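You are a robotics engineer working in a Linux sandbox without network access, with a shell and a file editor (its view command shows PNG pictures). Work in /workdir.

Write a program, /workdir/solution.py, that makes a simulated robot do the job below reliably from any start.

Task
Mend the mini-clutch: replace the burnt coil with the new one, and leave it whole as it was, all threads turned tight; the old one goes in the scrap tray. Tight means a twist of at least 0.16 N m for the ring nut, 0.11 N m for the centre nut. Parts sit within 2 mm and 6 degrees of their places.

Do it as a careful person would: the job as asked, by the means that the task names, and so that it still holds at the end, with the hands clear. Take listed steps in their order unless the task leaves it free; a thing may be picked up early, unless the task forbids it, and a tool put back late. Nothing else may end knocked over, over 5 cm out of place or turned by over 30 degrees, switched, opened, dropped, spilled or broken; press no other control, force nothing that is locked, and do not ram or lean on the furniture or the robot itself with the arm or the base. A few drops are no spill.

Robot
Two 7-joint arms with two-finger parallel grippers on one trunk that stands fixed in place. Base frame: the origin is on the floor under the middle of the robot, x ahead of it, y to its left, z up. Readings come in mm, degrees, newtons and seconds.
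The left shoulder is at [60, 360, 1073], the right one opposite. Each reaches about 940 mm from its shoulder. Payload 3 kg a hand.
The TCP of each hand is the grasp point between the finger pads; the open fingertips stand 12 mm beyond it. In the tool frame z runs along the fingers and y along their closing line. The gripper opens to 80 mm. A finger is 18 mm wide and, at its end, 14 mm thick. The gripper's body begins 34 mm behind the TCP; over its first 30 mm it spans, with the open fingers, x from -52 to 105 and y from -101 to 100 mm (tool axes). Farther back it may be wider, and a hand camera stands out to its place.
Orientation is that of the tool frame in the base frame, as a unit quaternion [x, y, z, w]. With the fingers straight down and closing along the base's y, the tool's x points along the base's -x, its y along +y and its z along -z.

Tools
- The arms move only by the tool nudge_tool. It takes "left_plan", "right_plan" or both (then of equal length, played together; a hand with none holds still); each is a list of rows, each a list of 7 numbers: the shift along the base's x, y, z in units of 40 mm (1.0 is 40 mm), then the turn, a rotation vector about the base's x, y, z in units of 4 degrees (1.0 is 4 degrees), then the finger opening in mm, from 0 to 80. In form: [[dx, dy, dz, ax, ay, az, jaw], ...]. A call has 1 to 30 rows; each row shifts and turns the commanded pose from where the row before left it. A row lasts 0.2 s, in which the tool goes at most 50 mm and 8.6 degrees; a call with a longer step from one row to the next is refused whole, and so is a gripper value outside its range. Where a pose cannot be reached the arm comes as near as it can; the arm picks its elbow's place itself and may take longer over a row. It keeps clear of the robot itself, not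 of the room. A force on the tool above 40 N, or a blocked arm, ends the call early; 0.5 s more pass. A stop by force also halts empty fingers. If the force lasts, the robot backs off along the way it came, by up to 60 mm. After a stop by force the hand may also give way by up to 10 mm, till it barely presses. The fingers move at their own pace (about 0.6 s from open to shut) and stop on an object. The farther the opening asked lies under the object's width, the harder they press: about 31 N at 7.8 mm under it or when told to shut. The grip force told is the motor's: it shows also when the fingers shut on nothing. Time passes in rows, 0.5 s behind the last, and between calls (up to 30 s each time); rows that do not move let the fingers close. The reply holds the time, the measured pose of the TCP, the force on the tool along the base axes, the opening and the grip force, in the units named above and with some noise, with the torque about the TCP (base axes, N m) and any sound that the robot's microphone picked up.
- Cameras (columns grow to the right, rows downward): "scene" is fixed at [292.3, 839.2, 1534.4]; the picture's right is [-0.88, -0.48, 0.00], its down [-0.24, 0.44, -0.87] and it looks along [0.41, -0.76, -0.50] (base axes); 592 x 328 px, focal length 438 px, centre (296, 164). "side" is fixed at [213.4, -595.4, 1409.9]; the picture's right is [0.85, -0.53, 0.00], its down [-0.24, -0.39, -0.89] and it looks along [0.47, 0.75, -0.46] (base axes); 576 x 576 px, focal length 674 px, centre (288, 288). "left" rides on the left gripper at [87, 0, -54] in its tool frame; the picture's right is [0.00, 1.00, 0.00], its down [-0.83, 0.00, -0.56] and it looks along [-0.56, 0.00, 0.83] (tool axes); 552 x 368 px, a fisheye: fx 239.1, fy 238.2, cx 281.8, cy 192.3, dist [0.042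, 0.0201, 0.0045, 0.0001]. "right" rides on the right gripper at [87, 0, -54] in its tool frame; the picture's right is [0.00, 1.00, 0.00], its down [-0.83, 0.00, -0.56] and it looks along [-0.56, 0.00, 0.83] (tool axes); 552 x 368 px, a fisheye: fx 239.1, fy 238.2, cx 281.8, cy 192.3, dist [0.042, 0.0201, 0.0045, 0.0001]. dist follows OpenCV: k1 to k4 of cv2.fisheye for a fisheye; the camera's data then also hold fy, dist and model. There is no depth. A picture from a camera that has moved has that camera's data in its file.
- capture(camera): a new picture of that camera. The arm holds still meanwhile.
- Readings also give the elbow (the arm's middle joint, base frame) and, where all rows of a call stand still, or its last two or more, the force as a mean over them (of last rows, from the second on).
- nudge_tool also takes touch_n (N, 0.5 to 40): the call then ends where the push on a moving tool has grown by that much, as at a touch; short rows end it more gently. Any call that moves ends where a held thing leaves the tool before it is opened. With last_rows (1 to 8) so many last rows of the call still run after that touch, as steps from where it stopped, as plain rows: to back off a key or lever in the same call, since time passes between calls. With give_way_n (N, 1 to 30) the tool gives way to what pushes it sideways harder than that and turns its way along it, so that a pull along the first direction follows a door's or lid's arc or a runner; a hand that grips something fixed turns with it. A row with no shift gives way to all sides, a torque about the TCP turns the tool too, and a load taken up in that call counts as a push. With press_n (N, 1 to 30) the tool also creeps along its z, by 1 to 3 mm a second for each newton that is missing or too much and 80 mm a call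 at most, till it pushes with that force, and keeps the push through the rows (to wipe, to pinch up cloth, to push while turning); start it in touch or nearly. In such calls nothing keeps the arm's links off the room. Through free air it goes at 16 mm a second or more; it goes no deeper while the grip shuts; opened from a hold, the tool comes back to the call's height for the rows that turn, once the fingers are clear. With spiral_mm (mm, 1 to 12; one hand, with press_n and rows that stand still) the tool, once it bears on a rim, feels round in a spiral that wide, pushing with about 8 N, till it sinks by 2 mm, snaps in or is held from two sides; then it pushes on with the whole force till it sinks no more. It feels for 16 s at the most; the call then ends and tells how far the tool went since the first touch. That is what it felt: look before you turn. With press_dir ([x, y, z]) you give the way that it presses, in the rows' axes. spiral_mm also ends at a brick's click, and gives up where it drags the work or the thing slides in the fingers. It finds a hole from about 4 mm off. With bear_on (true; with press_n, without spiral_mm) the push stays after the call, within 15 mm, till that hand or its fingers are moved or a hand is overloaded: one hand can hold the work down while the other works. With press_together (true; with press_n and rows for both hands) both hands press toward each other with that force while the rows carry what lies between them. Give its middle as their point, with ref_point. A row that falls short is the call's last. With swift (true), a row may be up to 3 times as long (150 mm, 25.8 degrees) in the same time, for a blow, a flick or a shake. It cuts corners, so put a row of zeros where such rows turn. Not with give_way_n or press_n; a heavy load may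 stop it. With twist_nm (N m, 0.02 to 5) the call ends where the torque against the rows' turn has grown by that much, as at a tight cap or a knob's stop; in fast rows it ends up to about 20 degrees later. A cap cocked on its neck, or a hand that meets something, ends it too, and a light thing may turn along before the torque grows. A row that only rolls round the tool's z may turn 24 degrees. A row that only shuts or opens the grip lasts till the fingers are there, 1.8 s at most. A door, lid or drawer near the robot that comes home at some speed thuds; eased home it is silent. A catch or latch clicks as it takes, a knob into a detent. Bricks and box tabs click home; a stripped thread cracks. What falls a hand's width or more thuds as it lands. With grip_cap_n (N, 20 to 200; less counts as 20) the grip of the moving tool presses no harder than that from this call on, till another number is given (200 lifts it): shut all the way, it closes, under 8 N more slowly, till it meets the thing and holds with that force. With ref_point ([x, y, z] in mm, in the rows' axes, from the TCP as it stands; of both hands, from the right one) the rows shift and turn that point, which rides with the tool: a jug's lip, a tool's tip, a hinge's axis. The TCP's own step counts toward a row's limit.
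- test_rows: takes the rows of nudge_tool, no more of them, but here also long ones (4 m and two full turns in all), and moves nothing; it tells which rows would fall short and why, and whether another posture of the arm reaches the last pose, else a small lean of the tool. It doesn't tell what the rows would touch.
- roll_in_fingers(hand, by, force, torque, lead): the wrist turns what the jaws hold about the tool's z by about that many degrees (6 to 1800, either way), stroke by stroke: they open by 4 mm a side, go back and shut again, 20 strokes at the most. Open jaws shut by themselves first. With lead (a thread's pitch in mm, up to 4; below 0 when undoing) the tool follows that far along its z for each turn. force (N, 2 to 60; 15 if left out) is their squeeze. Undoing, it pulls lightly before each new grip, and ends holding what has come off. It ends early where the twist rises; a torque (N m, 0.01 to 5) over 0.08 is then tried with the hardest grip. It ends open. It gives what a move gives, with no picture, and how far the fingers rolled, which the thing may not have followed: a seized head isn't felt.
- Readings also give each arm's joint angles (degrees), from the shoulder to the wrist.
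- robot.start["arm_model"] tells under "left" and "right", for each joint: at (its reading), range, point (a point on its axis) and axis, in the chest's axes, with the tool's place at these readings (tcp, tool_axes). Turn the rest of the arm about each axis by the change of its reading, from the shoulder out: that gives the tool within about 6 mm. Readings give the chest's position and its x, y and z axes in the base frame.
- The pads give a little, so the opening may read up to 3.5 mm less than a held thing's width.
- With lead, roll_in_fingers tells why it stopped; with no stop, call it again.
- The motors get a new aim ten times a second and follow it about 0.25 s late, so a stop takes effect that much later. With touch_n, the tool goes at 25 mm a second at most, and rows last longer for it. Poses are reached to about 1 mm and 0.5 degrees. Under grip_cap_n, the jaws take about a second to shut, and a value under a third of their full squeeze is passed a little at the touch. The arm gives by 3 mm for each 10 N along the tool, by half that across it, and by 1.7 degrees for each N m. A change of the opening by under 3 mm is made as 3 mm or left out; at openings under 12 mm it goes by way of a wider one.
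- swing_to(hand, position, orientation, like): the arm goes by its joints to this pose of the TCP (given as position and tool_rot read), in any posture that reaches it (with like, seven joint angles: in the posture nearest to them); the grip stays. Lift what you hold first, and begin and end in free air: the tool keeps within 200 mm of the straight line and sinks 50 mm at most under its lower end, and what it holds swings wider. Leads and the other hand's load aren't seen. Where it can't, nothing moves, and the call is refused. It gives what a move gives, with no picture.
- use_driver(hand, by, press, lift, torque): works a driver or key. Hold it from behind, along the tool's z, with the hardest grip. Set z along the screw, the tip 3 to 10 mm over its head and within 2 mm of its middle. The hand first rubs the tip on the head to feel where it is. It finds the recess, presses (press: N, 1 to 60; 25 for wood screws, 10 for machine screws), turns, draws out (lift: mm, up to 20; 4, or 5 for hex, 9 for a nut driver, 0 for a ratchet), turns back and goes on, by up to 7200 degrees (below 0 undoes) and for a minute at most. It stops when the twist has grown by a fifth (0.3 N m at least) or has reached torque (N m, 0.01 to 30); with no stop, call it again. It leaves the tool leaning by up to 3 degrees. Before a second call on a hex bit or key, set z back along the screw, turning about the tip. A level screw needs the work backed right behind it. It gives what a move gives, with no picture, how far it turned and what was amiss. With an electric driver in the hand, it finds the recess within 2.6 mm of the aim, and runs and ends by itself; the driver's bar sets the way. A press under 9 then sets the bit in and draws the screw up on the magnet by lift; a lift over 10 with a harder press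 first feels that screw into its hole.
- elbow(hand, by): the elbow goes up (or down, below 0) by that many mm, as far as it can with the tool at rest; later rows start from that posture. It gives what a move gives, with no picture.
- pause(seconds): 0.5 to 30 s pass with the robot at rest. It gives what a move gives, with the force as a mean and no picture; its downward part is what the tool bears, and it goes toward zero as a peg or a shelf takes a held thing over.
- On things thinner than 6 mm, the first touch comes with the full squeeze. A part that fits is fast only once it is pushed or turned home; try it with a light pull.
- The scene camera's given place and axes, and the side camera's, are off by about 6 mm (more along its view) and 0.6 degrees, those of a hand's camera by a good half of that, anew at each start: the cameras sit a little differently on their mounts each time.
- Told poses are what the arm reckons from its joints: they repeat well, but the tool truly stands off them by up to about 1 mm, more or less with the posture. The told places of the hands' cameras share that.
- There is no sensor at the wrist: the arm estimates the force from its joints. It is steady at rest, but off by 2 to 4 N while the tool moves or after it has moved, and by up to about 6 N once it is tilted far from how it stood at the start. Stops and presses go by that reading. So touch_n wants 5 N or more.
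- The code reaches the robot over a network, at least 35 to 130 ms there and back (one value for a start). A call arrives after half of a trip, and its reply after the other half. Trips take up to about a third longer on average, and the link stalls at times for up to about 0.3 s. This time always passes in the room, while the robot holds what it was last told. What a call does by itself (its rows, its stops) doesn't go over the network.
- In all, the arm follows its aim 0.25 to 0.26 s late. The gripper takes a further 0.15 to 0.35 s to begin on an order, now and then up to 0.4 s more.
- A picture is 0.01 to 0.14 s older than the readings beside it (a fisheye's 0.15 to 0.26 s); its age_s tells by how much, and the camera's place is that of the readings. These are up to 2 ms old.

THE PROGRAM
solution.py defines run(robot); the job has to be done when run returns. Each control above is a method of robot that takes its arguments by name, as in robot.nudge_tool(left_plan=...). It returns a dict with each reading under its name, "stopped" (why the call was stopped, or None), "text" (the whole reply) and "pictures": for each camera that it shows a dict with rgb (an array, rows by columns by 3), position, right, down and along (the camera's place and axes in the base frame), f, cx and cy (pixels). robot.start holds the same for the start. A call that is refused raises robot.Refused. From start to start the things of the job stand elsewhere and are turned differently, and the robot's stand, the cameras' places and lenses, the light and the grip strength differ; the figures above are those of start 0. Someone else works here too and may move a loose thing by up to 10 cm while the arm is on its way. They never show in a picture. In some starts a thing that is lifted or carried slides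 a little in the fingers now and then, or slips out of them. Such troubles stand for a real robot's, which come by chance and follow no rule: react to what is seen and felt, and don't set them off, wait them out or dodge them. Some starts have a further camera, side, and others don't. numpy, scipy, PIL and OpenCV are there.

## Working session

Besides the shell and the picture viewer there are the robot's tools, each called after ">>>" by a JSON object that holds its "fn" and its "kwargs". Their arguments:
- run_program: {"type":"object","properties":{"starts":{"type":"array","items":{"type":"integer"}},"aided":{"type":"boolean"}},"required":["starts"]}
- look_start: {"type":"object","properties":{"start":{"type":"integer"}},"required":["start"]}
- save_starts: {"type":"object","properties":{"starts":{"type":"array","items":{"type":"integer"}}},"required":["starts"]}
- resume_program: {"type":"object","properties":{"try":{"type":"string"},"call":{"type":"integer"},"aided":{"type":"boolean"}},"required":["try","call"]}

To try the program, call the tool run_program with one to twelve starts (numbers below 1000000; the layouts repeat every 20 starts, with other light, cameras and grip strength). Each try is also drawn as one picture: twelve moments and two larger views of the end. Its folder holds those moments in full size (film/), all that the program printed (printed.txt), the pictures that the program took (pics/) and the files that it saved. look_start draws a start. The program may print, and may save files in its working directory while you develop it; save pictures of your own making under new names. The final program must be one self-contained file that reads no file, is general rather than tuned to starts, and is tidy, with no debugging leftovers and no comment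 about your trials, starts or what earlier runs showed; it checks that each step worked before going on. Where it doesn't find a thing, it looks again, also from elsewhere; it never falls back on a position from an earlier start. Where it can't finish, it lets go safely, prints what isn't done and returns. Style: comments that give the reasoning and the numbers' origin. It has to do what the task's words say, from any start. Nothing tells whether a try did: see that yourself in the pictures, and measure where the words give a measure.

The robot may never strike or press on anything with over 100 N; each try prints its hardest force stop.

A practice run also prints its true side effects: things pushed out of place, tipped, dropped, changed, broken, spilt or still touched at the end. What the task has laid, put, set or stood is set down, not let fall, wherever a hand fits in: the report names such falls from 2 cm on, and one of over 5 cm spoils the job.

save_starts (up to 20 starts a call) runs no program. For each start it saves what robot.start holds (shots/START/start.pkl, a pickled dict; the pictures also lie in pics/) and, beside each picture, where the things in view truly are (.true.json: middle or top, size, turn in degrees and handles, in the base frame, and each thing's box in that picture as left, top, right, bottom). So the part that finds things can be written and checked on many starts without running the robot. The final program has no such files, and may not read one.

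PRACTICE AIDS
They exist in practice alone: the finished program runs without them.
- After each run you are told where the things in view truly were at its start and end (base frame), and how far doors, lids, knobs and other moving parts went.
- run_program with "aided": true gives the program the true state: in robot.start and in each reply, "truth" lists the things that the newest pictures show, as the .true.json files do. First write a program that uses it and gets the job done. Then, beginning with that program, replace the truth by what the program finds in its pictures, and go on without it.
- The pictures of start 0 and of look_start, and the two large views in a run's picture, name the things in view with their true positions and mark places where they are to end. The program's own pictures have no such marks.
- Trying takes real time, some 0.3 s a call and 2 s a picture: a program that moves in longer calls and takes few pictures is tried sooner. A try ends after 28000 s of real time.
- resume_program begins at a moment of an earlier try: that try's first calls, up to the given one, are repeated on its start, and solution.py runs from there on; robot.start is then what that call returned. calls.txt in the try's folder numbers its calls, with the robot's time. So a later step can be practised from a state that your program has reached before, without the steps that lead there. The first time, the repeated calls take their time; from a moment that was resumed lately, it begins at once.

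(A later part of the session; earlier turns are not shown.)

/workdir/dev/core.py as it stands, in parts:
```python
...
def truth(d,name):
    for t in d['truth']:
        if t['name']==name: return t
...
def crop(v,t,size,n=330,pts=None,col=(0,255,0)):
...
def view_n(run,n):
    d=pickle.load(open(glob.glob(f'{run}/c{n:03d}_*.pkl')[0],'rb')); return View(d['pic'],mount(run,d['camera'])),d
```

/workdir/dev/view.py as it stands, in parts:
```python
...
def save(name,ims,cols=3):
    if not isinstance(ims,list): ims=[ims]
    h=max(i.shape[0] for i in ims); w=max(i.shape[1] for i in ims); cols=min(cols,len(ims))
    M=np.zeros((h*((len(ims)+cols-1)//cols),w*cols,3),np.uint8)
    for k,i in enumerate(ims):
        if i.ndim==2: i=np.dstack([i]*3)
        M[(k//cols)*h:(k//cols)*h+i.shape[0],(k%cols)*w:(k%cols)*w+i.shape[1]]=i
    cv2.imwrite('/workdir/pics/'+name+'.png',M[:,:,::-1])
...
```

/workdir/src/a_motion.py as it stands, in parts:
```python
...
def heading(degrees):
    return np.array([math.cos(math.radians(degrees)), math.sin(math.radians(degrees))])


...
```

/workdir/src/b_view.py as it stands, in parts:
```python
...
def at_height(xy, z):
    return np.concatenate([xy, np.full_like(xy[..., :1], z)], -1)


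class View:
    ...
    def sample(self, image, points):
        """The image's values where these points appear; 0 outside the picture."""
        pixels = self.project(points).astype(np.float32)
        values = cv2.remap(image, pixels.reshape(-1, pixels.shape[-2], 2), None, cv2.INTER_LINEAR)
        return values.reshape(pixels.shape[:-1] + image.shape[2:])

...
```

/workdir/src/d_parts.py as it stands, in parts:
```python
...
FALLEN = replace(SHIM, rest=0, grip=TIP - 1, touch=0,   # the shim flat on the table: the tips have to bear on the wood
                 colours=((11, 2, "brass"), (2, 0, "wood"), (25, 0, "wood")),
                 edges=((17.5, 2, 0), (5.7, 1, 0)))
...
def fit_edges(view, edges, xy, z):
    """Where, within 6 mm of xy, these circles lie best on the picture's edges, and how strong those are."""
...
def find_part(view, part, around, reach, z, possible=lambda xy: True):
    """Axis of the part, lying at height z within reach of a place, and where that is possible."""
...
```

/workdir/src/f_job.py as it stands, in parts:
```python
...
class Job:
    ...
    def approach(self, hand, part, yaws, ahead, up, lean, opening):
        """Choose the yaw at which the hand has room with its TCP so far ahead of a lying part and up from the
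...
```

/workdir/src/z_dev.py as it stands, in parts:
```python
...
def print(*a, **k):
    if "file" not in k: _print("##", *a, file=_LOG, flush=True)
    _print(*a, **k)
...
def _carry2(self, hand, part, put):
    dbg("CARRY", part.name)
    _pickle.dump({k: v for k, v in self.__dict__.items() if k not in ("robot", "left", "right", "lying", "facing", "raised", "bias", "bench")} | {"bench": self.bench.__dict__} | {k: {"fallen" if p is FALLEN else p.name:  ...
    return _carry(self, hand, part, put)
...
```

>>> {"fn": "run_program", "kwargs": {"starts": [0,3,12,17], "aided": true}}

```text
start 0: the program ran to its end; ended at 256 s after 168 calls; force stops 0; side effects: none; picture: runs/041_start0/film.png
truly, at the start (base frame, mm): new coil middle [782.0, -76.0, 852.0], turned -108.0 degrees; six-rib pulley middle [720.0, 140.0, 992.0], turned -90.0 degrees; clutch plate middle [720.0, 140.0, 1013.0], turned -90.0 degrees; dust cap middle [720.0, 140.0, 1036.0], turned -90.0 degrees; burnt coil middle [705.0, 140.0, 982.0], turned -90.0 degrees; scrap top [615.0, -90.0, 844.0], turned -90.0 degrees
truly, at the end (base frame, mm): new coil middle [782.0, -76.0, 852.0], turned -108.0 degrees; six-rib pulley middle [720.0, 140.0, 992.0], turned -90.0 degrees; clutch plate middle [720.0, 140.0, 1013.0], turned -90.0 degrees; centre nut middle [720.0, 140.0, 1031.0], turned -90.0 degrees; dust cap middle [638.0, 117.0, 853.0], turned 2.0 degrees; burnt coil middle [705.0, 140.0, 982.0], turned -90.0 degrees; scrap top [615.0, -90.0, 844.0], turned -90.0 degrees; leaflet middle [929.0, 282.0, 973.0], turned -99.0 degrees; scrap tray middle [615.0, -90.0, 855.0], turned -90.0 degrees
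truly, parts that move: spare ring pliers grip turns from 0 (shut) to 9 (open) degrees: -0 at the start, -0 to -0 on the way, -0 at the end
EXPERIMENT let go of the dust cap; trying again
the hand has no room at the dust cap; trying again
the hand has no room at the dust cap; trying again
the jaws read 13.9 mm on the dust cap; trying again
the hand has no room at the dust cap; trying again
the hand has no room at the dust cap; trying again
the hand has no room at the dust cap; trying again
the hand has no room at the dust cap; trying again
the jaws read 14.2 mm on the dust cap; trying again
the hand has no room at the dust cap; trying again
the hand has no room at the dust cap; trying again
the hand has no room at the dust cap; trying again
Stopped: twelve tries with the dust cap have failed.
Not done: take off the dust cap; take off the centre nut; take off the clutch plate; take off the gap shim; take off the ring nut; take off the pulley; clear the left hand; find the scrap tray; find the new coil; put the burnt coil in the scrap tray; fit the new coil; clear the right hand; fit the pulley; fit the ring nut; fit the gap shim; fit the clutch plate; fit the centre nut; fit the dust cap; clear the left hand.

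start 3: the program ran to its end; ended at 860 s after 467 calls; force stops 1, the hardest at 48 N; side effects: none; picture: runs/041_start3/film.png
truly, at the start (base frame, mm): new coil middle [767.0, -63.0, 852.0], turned -81.0 degrees; six-rib pulley middle [720.0, 90.0, 992.0], turned -90.0 degrees; clutch plate middle [720.0, 90.0, 1013.0], turned -90.0 degrees; dust cap middle [720.0, 90.0, 1036.0], turned -90.0 degrees; burnt coil middle [705.0, 90.0, 982.0], turned -90.0 degrees; scrap top [615.0, -140.0, 844.0], turned -90.0 degrees; scrap tray middle [615.0, -140.0, 855.0], turned -90.0 degrees
truly, at the end (base frame, mm): new coil middle [767.0, -63.0, 852.0], turned -81.0 degrees; six-rib pulley middle [731.0, 287.0, 856.0], turned -90.0 degrees; gap shim middle [596.0, 155.0, 857.0], turned -79.0 degrees; clutch plate middle [676.0, 397.0, 853.0], turned -90.0 degrees; ring nut middle [632.0, 257.0, 845.0], turned 127.0 degrees; centre nut middle [582.0, 322.0, 845.0], turned 118.0 degrees; dust cap middle [586.0, 392.0, 849.0], turned -100.0 degrees; burnt coil middle [722.0, -132.0, 868.0], turned -94.0 degrees; scrap top [612.0, -143.0, 844.0], turned -90.0 degrees; scrap tray middle [612.0, -143.0, 855.0], turned -90.0 degrees; leaflet middle [986.0, 71.0, 973.0], turned -79.0 degrees; spare ring pliers middle [951.0, -343.0, 845.0], turned 168.0 degrees; spare ring pliers grip middle [958.0, -379.0, 845.0], turned to -0.0 degrees (shut 0.0, open 9.0)
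truly, parts that move: spare ring pliers grip turns from 0 (shut) to 9 (open) degrees: -0 at the start, -0 to -0 on the way, -0 at the end
EXPERIMENT let go of the dust cap; trying again
EXPERIMENT let go of the centre nut; trying again
EXPERIMENT let go of the clutch plate; trying again
EXPERIMENT let go of the gap shim; trying again
EXPERIMENT let go of the burnt coil; trying again
the hand does not get to the burnt coil; trying again
the burnt coil is not where it was; trying again
the right arm was stopped on its way; trying again
the burnt coil is not where it was; trying again
the hand has no room at the burnt coil; trying again
the hand has no room at the burnt coil; trying again
the hand has no room at the burnt coil; trying again
the burnt coil had to be slid into the open; trying again
the hand does not get to the burnt coil; trying again
the burnt coil had to be slid into the open; trying again
the burnt coil is not where it was; trying again
Stopped: twelve tries with the burnt coil have failed.
Not done: put the burnt coil in the scrap tray; fit the new coil; clear the right hand; fit the pulley; fit the ring nut; fit the gap shim; fit the clutch plate; fit the centre nut; fit the dust cap; clear the left hand.

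start 12: the program ran to its end; ended at 870 s after 479 calls; force stops 3, the hardest at 42 N; side effects: cl burnt coil was dropped, not set down; picture: runs/041_start12/film.png
truly, at the start (base frame, mm): new coil middle [764.0, -109.0, 852.0], turned -103.0 degrees; six-rib pulley middle [720.0, 90.0, 992.0], turned -90.0 degrees; clutch plate middle [720.0, 90.0, 1013.0], turned -90.0 degrees; dust cap middle [720.0, 90.0, 1036.0], turned -90.0 degrees; burnt coil middle [705.0, 90.0, 982.0], turned -90.0 degrees; scrap top [615.0, -140.0, 844.0], turned -90.0 degrees
truly, at the end (base frame, mm): new coil middle [764.0, -114.0, 852.0], turned -96.0 degrees; six-rib pulley middle [734.0, 288.0, 856.0], turned -90.0 degrees; gap shim middle [596.0, 155.0, 857.0], turned -103.0 degrees; clutch plate middle [678.0, 398.0, 853.0], turned -90.0 degrees; ring nut middle [634.0, 253.0, 845.0], turned 127.0 degrees; centre nut middle [579.0, 318.0, 845.0], turned 119.0 degrees; dust cap middle [584.0, 388.0, 849.0], turned 79.0 degrees; burnt coil middle [787.0, -43.0, 863.0], turned 104.0 degrees; scrap top [615.0, -141.0, 844.0], turned -90.0 degrees; scrap tray middle [615.0, -141.0, 855.0], turned -90.0 degrees; leaflet middle [981.0, 20.0, 973.0], turned -82.0 degrees; spare ring pliers middle [951.0, -343.0, 845.0], turned 168.0 degrees; spare ring pliers grip middle [958.0, -379.0, 845.0], turned to -0.0 degrees (shut 0.0, open 9.0); two-groove pulley middle [1089.0, -290.0, 859.0], turned 0.0 degrees
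truly, parts that move: spare ring pliers grip turns from 0 (shut) to 9 (open) degrees: -0 at the start, -0 to -0 on the way, -0 at the end
EXPERIMENT let go of the dust cap; trying again
the dust cap had tumbled; trying again
the dust cap had tumbled; trying again
EXPERIMENT let go of the centre nut; trying again
EXPERIMENT let go of the clutch plate; trying again
EXPERIMENT let go of the gap shim; trying again
EXPERIMENT let go of the burnt coil; trying again
the hand has no room at the burnt coil; trying again
the hand has no room at the burnt coil; trying again
the jaws read 29.4 mm on the burnt coil; trying again
the hand does not get to the burnt coil; trying again
the hand has no room at the burnt coil; trying again
the hand has no room at the burnt coil; trying again
the hand has no room at the burnt coil; trying again
the hand has no room at the burnt coil; trying again
the hand has no room at the burnt coil; trying again
the hand has no room at the burnt coil; trying again
the hand has no room at the burnt coil; trying again
Stopped: twelve tries with the burnt coil have failed.
Not done: put the burnt coil in the scrap tray; fit the new coil; clear the right hand; fit the pulley; fit the ring nut; fit the gap shim; fit the clutch plate; fit the centre nut; fit the dust cap; clear the left hand.

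start 17: the program ran to its end; ended at 1038 s after 541 calls; force stops 0; side effects: none; picture: runs/041_start17/film.png
truly, at the start (base frame, mm): new coil middle [766.0, -151.0, 852.0], turned -91.0 degrees; six-rib pulley middle [720.0, 90.0, 992.0], turned -90.0 degrees; clutch plate middle [720.0, 90.0, 1013.0], turned -90.0 degrees; dust cap middle [720.0, 90.0, 1036.0], turned -90.0 degrees; burnt coil middle [705.0, 90.0, 982.0], turned -90.0 degrees; scrap top [615.0, -140.0, 844.0], turned -90.0 degrees
truly, at the end (base frame, mm): new coil middle [766.0, -151.0, 852.0], turned -91.0 degrees; six-rib pulley middle [720.0, 90.0, 992.0], turned -90.0 degrees; gap shim middle [565.0, 143.0, 844.0], turned -89.0 degrees; clutch plate middle [677.0, 398.0, 853.0], turned -90.0 degrees; ring nut middle [720.0, 90.0, 1013.0], turned -90.0 degrees; centre nut middle [582.0, 322.0, 845.0], turned 120.0 degrees; dust cap middle [589.0, 392.0, 849.0], turned -16.0 degrees; burnt coil middle [706.0, 90.0, 982.0], turned -90.0 degrees; scrap top [615.0, -140.0, 844.0], turned -90.0 degrees; leaflet middle [940.0, 135.0, 973.0], turned -77.0 degrees; scrap tray middle [615.0, -140.0, 855.0], turned -90.0 degrees
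truly, parts that move: spare ring pliers grip turns from 0 (shut) to 9 (open) degrees: -0 at the start, -0 to -0 on the way, -0 at the end
EXPERIMENT let go of the dust cap; trying again
the dust cap had tumbled; trying again
the dust cap had tumbled; trying again
EXPERIMENT let go of the centre nut; trying again
EXPERIMENT let go of the clutch plate; trying again
EXPERIMENT let go of the gap shim; trying again
the jaws read 16.8 mm on the gap shim; trying again
the gap shim is not where it was; trying again
the jaws read 16.8 mm on the gap shim; trying again
the jaws read 16.8 mm on the gap shim; trying again
the jaws read 16.8 mm on the gap shim; trying again
the jaws read 16.8 mm on the gap shim; trying again
the jaws read 16.8 mm on the gap shim; trying again
the jaws read 16.8 mm on the gap shim; trying again
the gap shim had to be slid into the open; trying again
the gap shim is not where it was; trying again
the jaws read 16.8 mm on the gap shim; trying again
Stopped: twelve tries with the gap shim have failed.
Not done: take off the gap shim; take off the ring nut; take off the pulley; clear the left hand; find the scrap tray; find the new coil; put the burnt coil in the scrap tray; fit the new coil; clear the right hand; fit the pulley; fit the ring nut; fit the gap shim; fit the clutch plate; fit the centre nut; fit the dust cap; clear the left hand.
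```

```bash
cd /workdir && cat > dev/rec.sh <<'EOF'
#!/bin/bash
# rec.sh run pattern [n]: compact log after the first line matching pattern
awk -v p="$2" '$0~p{f=1} f' $1/log.txt | grep -v 'fit_edges\|feel_down<approach.*TOUCH\|look_around<\|trace<\|find_part.*None' | sed -e 's/capture [a-z]* [^ ]*-\([a-z_]*\)_[a-z]* /pic \1 /' -e 's/ypr=\[\([^]]*\)\].*w=/[\1] w=/' -e 's/; the commanded.*//' -e 's/_carry2.//' -e 's/ t=[0-9.]*//' -e 's/ n=[0-9]* d=\[[^]]*\]//' -e "s/\['stops so far.*//" -e 's/ g=[0-9.]*//' -e 's/  */ /g' | cut -c1-170 | head -${3:-40}
EOF
chmod +x dev/rec.sh; dev/rec.sh runs/041_start0 'EXPERIMENT' 16; echo; dev/rec.sh runs/041_start3 'EXPERIMENT.*burnt' 50; echo; dev/rec.sh runs/041_start17 'EXPERIMENT.*shim' 30
```

```text
## EXPERIMENT let go of the dust cap; trying again
75 pic look_around [('dust cap', [638.0, 117.0, 853.0], 2.0, 90)]
 >> find_part dust cap [641.4 112.9]
77 pic look_around [('dust cap', [638.0, 117.0, 853.0], 2.0, 90)]
 >> find_part dust cap [641.6 111.75]
 >> search dust cap [641.6 111.75]
## the hand has no room at the dust cap; trying again
80 pic look_around [('dust cap', [638.0, 117.0, 853.0], 2.0, 90)]
 >> find_part dust cap [641.85 111.55]
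82 pic look_around [('dust cap', [638.0, 117.0, 853.0], 2.0, 90)]
 >> find_part dust cap [642.75 111.05]
 >> search dust cap [642.75 111.05]
## the hand has no room at the dust cap; trying again
85 pic look_around [('dust cap', [638.0, 117.0, 853.0], 2.0, 90)]
87 pic look_around [('dust cap', [638.0, 117.0, 853.0], 2.0, 90)]
89 pic look_around [('dust cap', [638.0, 117.0, 853.0], 2.0, 90)]

## EXPERIMENT let go of the burnt coil; trying again
351 pic look_around [('burnt coil', [643.0, -69.0, 882.0], -97.0, 0)]
 >> find_part burnt coil [656.8 -68.55]
353 pic look_around [('burnt coil', [643.0, -69.0, 882.0], -97.0, 0)]
 >> find_part burnt coil [655.35 -59.95]
 >> plug_heading 171.39999999999998
 >> search burnt coil [655.35 -59.95]
354 approach<pick_from_table burntcoil r jaw=80 p=[649.4, -61.9, 1102.1] [-158.9 32. -0.1] w=80.0 
355 feel_down<approach burntcoil r jaw=80 {'touch_n': 8} p=[648.9, -62.4, 955.2] [-158.9 32. -0.1] w=80.0 
## the hand does not get to the burnt coil; trying again
360 pic look_around [('burnt coil', [643.0, -69.0, 882.0], -97.0, 0)]
 >> find_part burnt coil [657.25 -70.25]
362 pic look_around [('burnt coil', [643.0, -69.0, 882.0], -97.0, 0)]
 >> find_part burnt coil [655.35 -60.25]
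364 pic look_around [('burnt coil', [643.0, -69.0, 882.0], -97.0, 0)]
 >> find_part burnt coil [663.75 -69.8 ]
 >> plug_heading 0.5999999999999659
 >> search burnt coil [663.75 -69.8 ]
365 approach<pick_from_table burntcoil r jaw=80 p=[654.6, -65.1, 1101.0] [61. 31.9 -0.5] w=80.0 ['right hand out of reach, approached as far as the arm can: row 20 (row 2
366 feel_down<approach burntcoil r jaw=80 {'touch_n': 8} p=[667.0, -66.0, 954.9] [61. 31.9 -0.5] w=80.0 
368 feel_down<approach burntcoil r jaw=80 {'touch_n': 8} p=[669.0, -66.4, 901.1] [35.4 31.6 0.2] w=80.0 
 >> approach burnt coil yaw 35.599999999999966
369 look_closely<pick_from_table burntcoil r jaw=80 p=[669.0, -66.7, 905.6] [35.5 31.7 0.1] w=80.0 
370 pic look_closely [('burnt coil', [646.0, -62.0, 883.0], -105.0, 8)]
## the burnt coil is not where it was; trying again
373 pic look_around [('burnt coil', [646.0, -64.0, 882.0], -105.0, 0)]
375 pic look_around [('burnt coil', [646.0, -64.0, 882.0], -105.0, 0)]
377 pic look_around [('burnt coil', [646.0, -64.0, 882.0], -105.0, 0)]
379 pic look_around [('burnt coil', [646.0, -64.0, 882.0], -105.0, 0)]
 >> find_part burnt coil [675.35 -74.4 ]
381 pic look_around [('burnt coil', [646.0, -64.0, 882.0], -105.0, 0)]
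383 pic look_around [('burnt coil', [646.0, -64.0, 882.0], -105.0, 0)]
 >> search burnt coil None
384 top_of<pick_from_shaft burntcoil r jaw=54 p=[655.3, -36.1, 980.8] [42.5 31.7 -0.5] w=80.0 ['right hand out of reach, approached as far as the arm can: row 10 (row 10:
385 feel_down<top_of burntcoil r jaw=54 {'touch_n': 6} p=[655.1, -36.3, 914.0] [43. 31.6 -0.5] w=54.0 TOUCH 
386 feel_down<top_of burntcoil r jaw=54 {'touch_n': 6} p=[655.0, -35.8, 914.8] [42.9 31.6 -0.2] w=54.0 TOUCH 
387 top_of<pick_from_shaft burntcoil r jaw=54 {'touch_n': 6} p=[655.3, -35.3, 915.2] [43.3 31.5 0.4] w=54.0 TOUCH 
388 press<top_of burntcoil r jaw=54 {'press_n': 8} p=[648.2, -42.4, 898.6] [43.1 31.4 -0.5] w=54.0 
389 press<top_of burntcoil r jaw=54 p=[646.4, -44.2, 911.6] [43.3 31.6 0.1] w=54.0 
 >> top_of burnt coil -110.37
390 settle<grasp burntcoil r jaw=80 p=[686.5, -12.9, 953.4] [108.4 27.6 0.3] w=80.0 stopped in row 12 (right hand): the force on the tool passed its limit at 48 N (the re
## the right arm was stopped on its way; trying again
393 pic look_around [('burnt coil', [645.0, -66.0, 882.0], -106.0, 0)]
 >> find_part burnt coil [657.7 -69.9]
395 pic look_around [('burnt coil', [645.0, -66.0, 882.0], -106.0, 0)]
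 >> find_part burnt coil [650.65 -63.7 ]
 >> plug_heading 169.79999999999995
 >> search burnt coil [650.65 -63.7 ]
396 approach<pick_from_table burntcoil r jaw=80 p=[644.1, -67.1, 1102.0] [-159.7 32.9 0.1] w=80.0 
397 feel_down<approach burntcoil r jaw=80 {'touch_n': 8} p=[644.5, -66.3, 954.7] [-160. 32.9 0.1] w=80.0 

## EXPERIMENT let go of the gap shim; trying again
288 pic look_around [('gap shim', [565.0, 143.0, 844.0], -89.0, 9)]
 >> find_part gap shim [566.25 142.1 ]
290 pic look_around [('gap shim', [565.0, 143.0, 844.0], -89.0, 9)]
292 pic look_around [('gap shim', [565.0, 143.0, 844.0], -89.0, 9)]
294 pic look_around [('gap shim', [565.0, 143.0, 844.0], -89.0, 9)]
296 pic look_around [('gap shim', [565.0, 143.0, 844.0], -89.0, 9)]
298 pic look_around [('gap shim', [565.0, 143.0, 844.0], -89.0, 9)]
 >> search gap shim None
299 top_of<pick_from_shaft gapshim l jaw=14 p=[720.9, 90.0, 1102.8] [-0.1 0.1 0.2] w=15.0 
300 feel_down<top_of gapshim l jaw=14 {'touch_n': 6} p=[720.9, 90.1, 1042.6] [-0.1 0.1 0.2] w=15.0 
301 top_of<pick_from_shaft gapshim l jaw=14 {'touch_n': 6} p=[721.4, 90.0, 1033.6] [-0.1 0.1 0.2] w=15.0 TOUCH 
302 press<top_of gapshim l jaw=14 {'press_n': 8} p=[721.3, 90.0, 1033.5] [-0.1 0. 0. ] w=15.0 
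303 press<top_of gapshim l jaw=14 p=[720.8, 89.9, 1045.1] [-0.1 0. 0.1] w=15.0 
 >> top_of gap shim -2.0
304 settle<grasp gapshim l jaw=48 p=[720.8, 89.8, 1044.0] [-0.1 0. 0.1] w=48.0 
305 settle<grasp gapshim l jaw=48 p=[720.1, 90.5, 1042.2] [-0.1 0. 0.1] w=48.0 
306 settle<grasp gapshim l jaw=48 p=[719.9, 90.4, 1040.1] [-0.1 0. 0.1] w=48.0 
307 settle<grasp gapshim l jaw=48 p=[720.0, 90.4, 1041.5] [-0.1 0. 0.1] w=48.0 
308 settle<grasp gapshim l jaw=48 p=[720.2, 89.1, 1040.3] [-0.1 0. 0.1] w=48.0 
309 feel_down<grasp gapshim l jaw=48 {'touch_n': 7} p=[720.4, 90.2, 1031.7] [-0.1 0. 0.1] w=48.0 
310 shut<clasp gapshim l jaw=0 {'grip_cap_n': 20} p=[720.5, 89.9, 1031.6] [-0.1 0. 0. ] w=16.8 
311 clasp<grasp gapshim l jaw=48 p=[720.5, 89.9, 1031.6] [-0.1 0. 0. ] w=47.7 
## the jaws read 16.8 mm on the gap shim; trying again
314 pic look_around [('gap shim', [565.0, 143.0, 844.0], -89.0, 9)]
316 pic look_around [('gap shim', [565.0, 143.0, 844.0], -89.0, 9)]
318 pic look_around [('gap shim', [565.0, 143.0, 844.0], -89.0, 9)]
 >> find_part gap shim [565.05 142.7 ]
320 pic look_around [('gap shim', [565.0, 143.0, 844.0], -89.0, 9)]
322 pic look_around [('gap shim', [565.0, 143.0, 844.0], -89.0, 9)]
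```

View /workdir/runs/041_start3/film.png

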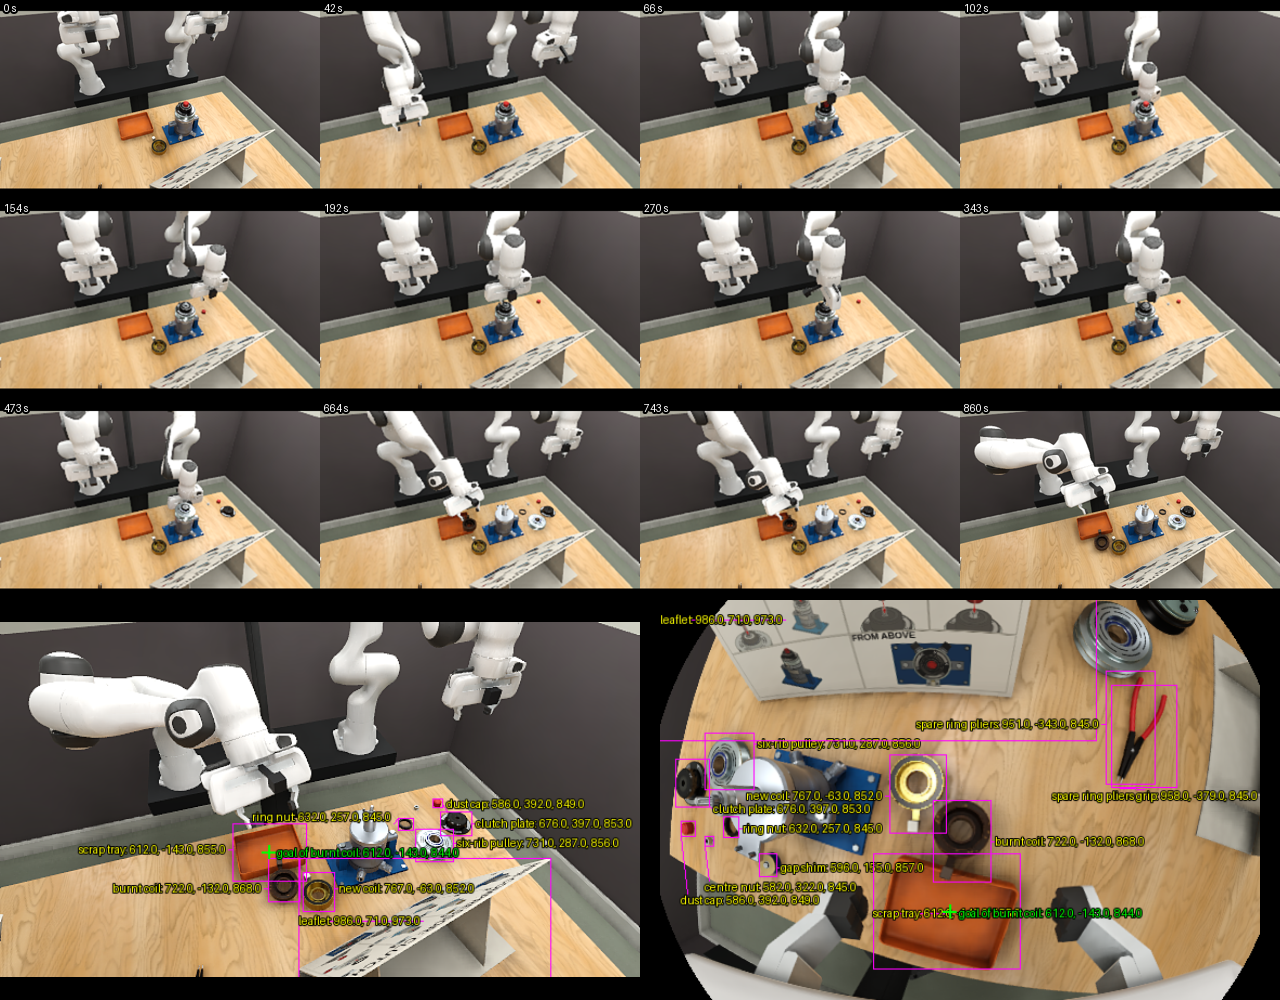

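```bash
cd /workdir && dev/rec.sh runs/041_start12 'EXPERIMENT.*burnt' 400 | grep -v 'pic look_around' | head -40 | cut -c1-150; cat > /tmp/b.py <<'EOF'
exec(open('/workdir/dev/core.py').read())
def scores(view,part,xy,z):
    out=[]
    for radius,height,paint in part.colours:
        pts=at_height(np.array([[xy+radius*heading(a) for a in range(0,360,10)]]),z+height)
        out.append(round(float(view.sample(view.paint[paint],pts).mean()),2))
    return out,round(float(np.prod(out)),2),round(float(fit_edges(view,part.edges,xy,z)[1]),2)
ims=[]
for run,ns in (('runs/041_start17',(288,290,292,294,296,298)),('runs/038_start61',(156,))):
  for n in ns:
    v,d=view_n(run,n); t=truth(d,'gap shim'); c=np.array(t['centre'])
    print(n,scores(v,FALLEN,c[:2],840)); ims.append(crop(v,c,110,200))
save('b',ims,7)
EOF
python3 /tmp/b.py
```

```text
## EXPERIMENT let go of the burnt coil; trying again
 >> find_part burnt coil [773.35 -44.9 ]
 >> find_part burnt coil [773.3 -45.85]
 >> plug_heading 18.59999999999994
 >> search burnt coil [773.3 -45.85]
## the hand has no room at the burnt coil; trying again
 >> find_part burnt coil [773.55 -45.2 ]
 >> find_part burnt coil [ 599.05 -446.7 ]
 >> find_part burnt coil [769.9 -47.35]
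 >> plug_heading 20.199999999999932
 >> search burnt coil [769.9 -47.35]
## the hand has no room at the burnt coil; trying again
 >> find_part burnt coil [ 531. -354.7]
 >> find_part burnt coil [776.95 -45.8 ]
 >> find_part burnt coil [ 580.3 -354.7]
 >> search burnt coil None
415 top_of<pick_from_shaft burntcoil r jaw=54 p=[714.5, 88.0, 1102.5] [-149.7 32.4 -0. ] w=54.1 
416 feel_down<top_of burntcoil r jaw=54 {'touch_n': 6} p=[714.3, 88.4, 1018.1] [-149.7 32.4 -0. ] w=54.1 
417 top_of<pick_from_shaft burntcoil r jaw=54 {'touch_n': 6} p=[714.6, 88.4, 1004.4] [-149.7 32.4 -0. ] w=54.1 
418 press<top_of burntcoil r jaw=54 {'press_n': 8} p=[721.3, 91.7, 992.2] [-149.7 33.1 -0. ] w=54.1 stopped in row 8 (right hand): the force on the to
419 press<top_of burntcoil r jaw=54 p=[721.5, 91.7, 1011.2] [-149.7 33. 0. ] w=54.1 
 >> top_of burnt coil -16.97
420 settle<grasp burntcoil r jaw=80 p=[714.4, 87.9, 1014.2] [-149.7 31.9 0.1] w=80.1 
421 settle<grasp burntcoil r jaw=80 p=[715.3, 87.5, 1013.1] [-149.6 31.8 0.1] w=80.1 
422 settle<grasp burntcoil r jaw=80 p=[714.3, 88.1, 1012.2] [-149.6 31.8 0.1] w=80.1 
423 settle<grasp burntcoil r jaw=80 p=[715.4, 87.8, 1012.1] [-149.7 31.9 0.1] w=80.1 
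424 settle<grasp burntcoil r jaw=80 p=[715.4, 87.8, 1012.2] [-149.6 31.8 0.1] w=80.1 
425 feel_down<grasp burntcoil r jaw=80 {'touch_n': 7} p=[714.4, 87.5, 989.9] [-149.7 31.9 0.1] w=80.1 
426 shut<clasp burntcoil r jaw=0 {'grip_cap_n': 200} p=[714.3, 87.3, 991.2] [-149.6 31.8 0.1] w=29.4 
427 clasp<grasp burntcoil r jaw=80 p=[714.3, 87.3, 991.2] [-149.6 31.8 0.1] w=79.8 
## the jaws read 29.4 mm on the burnt coil; trying again
 >> find_part burnt coil [772.5 -52.15]
 >> find_part burnt coil [772.7 -44.4]
 >> plug_heading 282.4
 >> search burnt coil [772.7 -44.4]
433 approach<pick_from_table burntcoil r jaw=80 p=[762.5, -42.0, 1102.2] [-101.6 32. -0.5] w=79.8 ['right hand out of reach, approached as far as the 
434 feel_down<approach burntcoil r jaw=80 {'touch_n': 8} p=[765.0, -44.9, 1046.6] [-102.2 31.9 -0.2] w=79.8 ['right hand out of reach, approached as f
435 feel_down<approach burntcoil r jaw=80 {'touch_n': 8} p=[765.6, -46.6, 1031.7] [-102.2 31.9 -0.2] w=79.8 ['right hand out of reach, approached as f
## the hand does not get to the burnt coil; trying again
 >> find_part burnt coil [771.9 -44.2]
288 ([1.0, 1.0, 0.81], 0.81, 0.47)
290 ([1.0, 1.0, 0.8], 0.8, 0.42)
292 ([0.02, 0.95, 0.78], 0.01, 0.67)
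294 ([1.0, 1.0, 0.81], 0.81, 0.68)
296 ([1.0, 1.0, 0.81], 0.81, 0.47)
298 ([1.0, 1.0, 0.82], 0.82, 0.39)
156 ([1.0, 1.0, 0.77], 0.77, 0.52)
```

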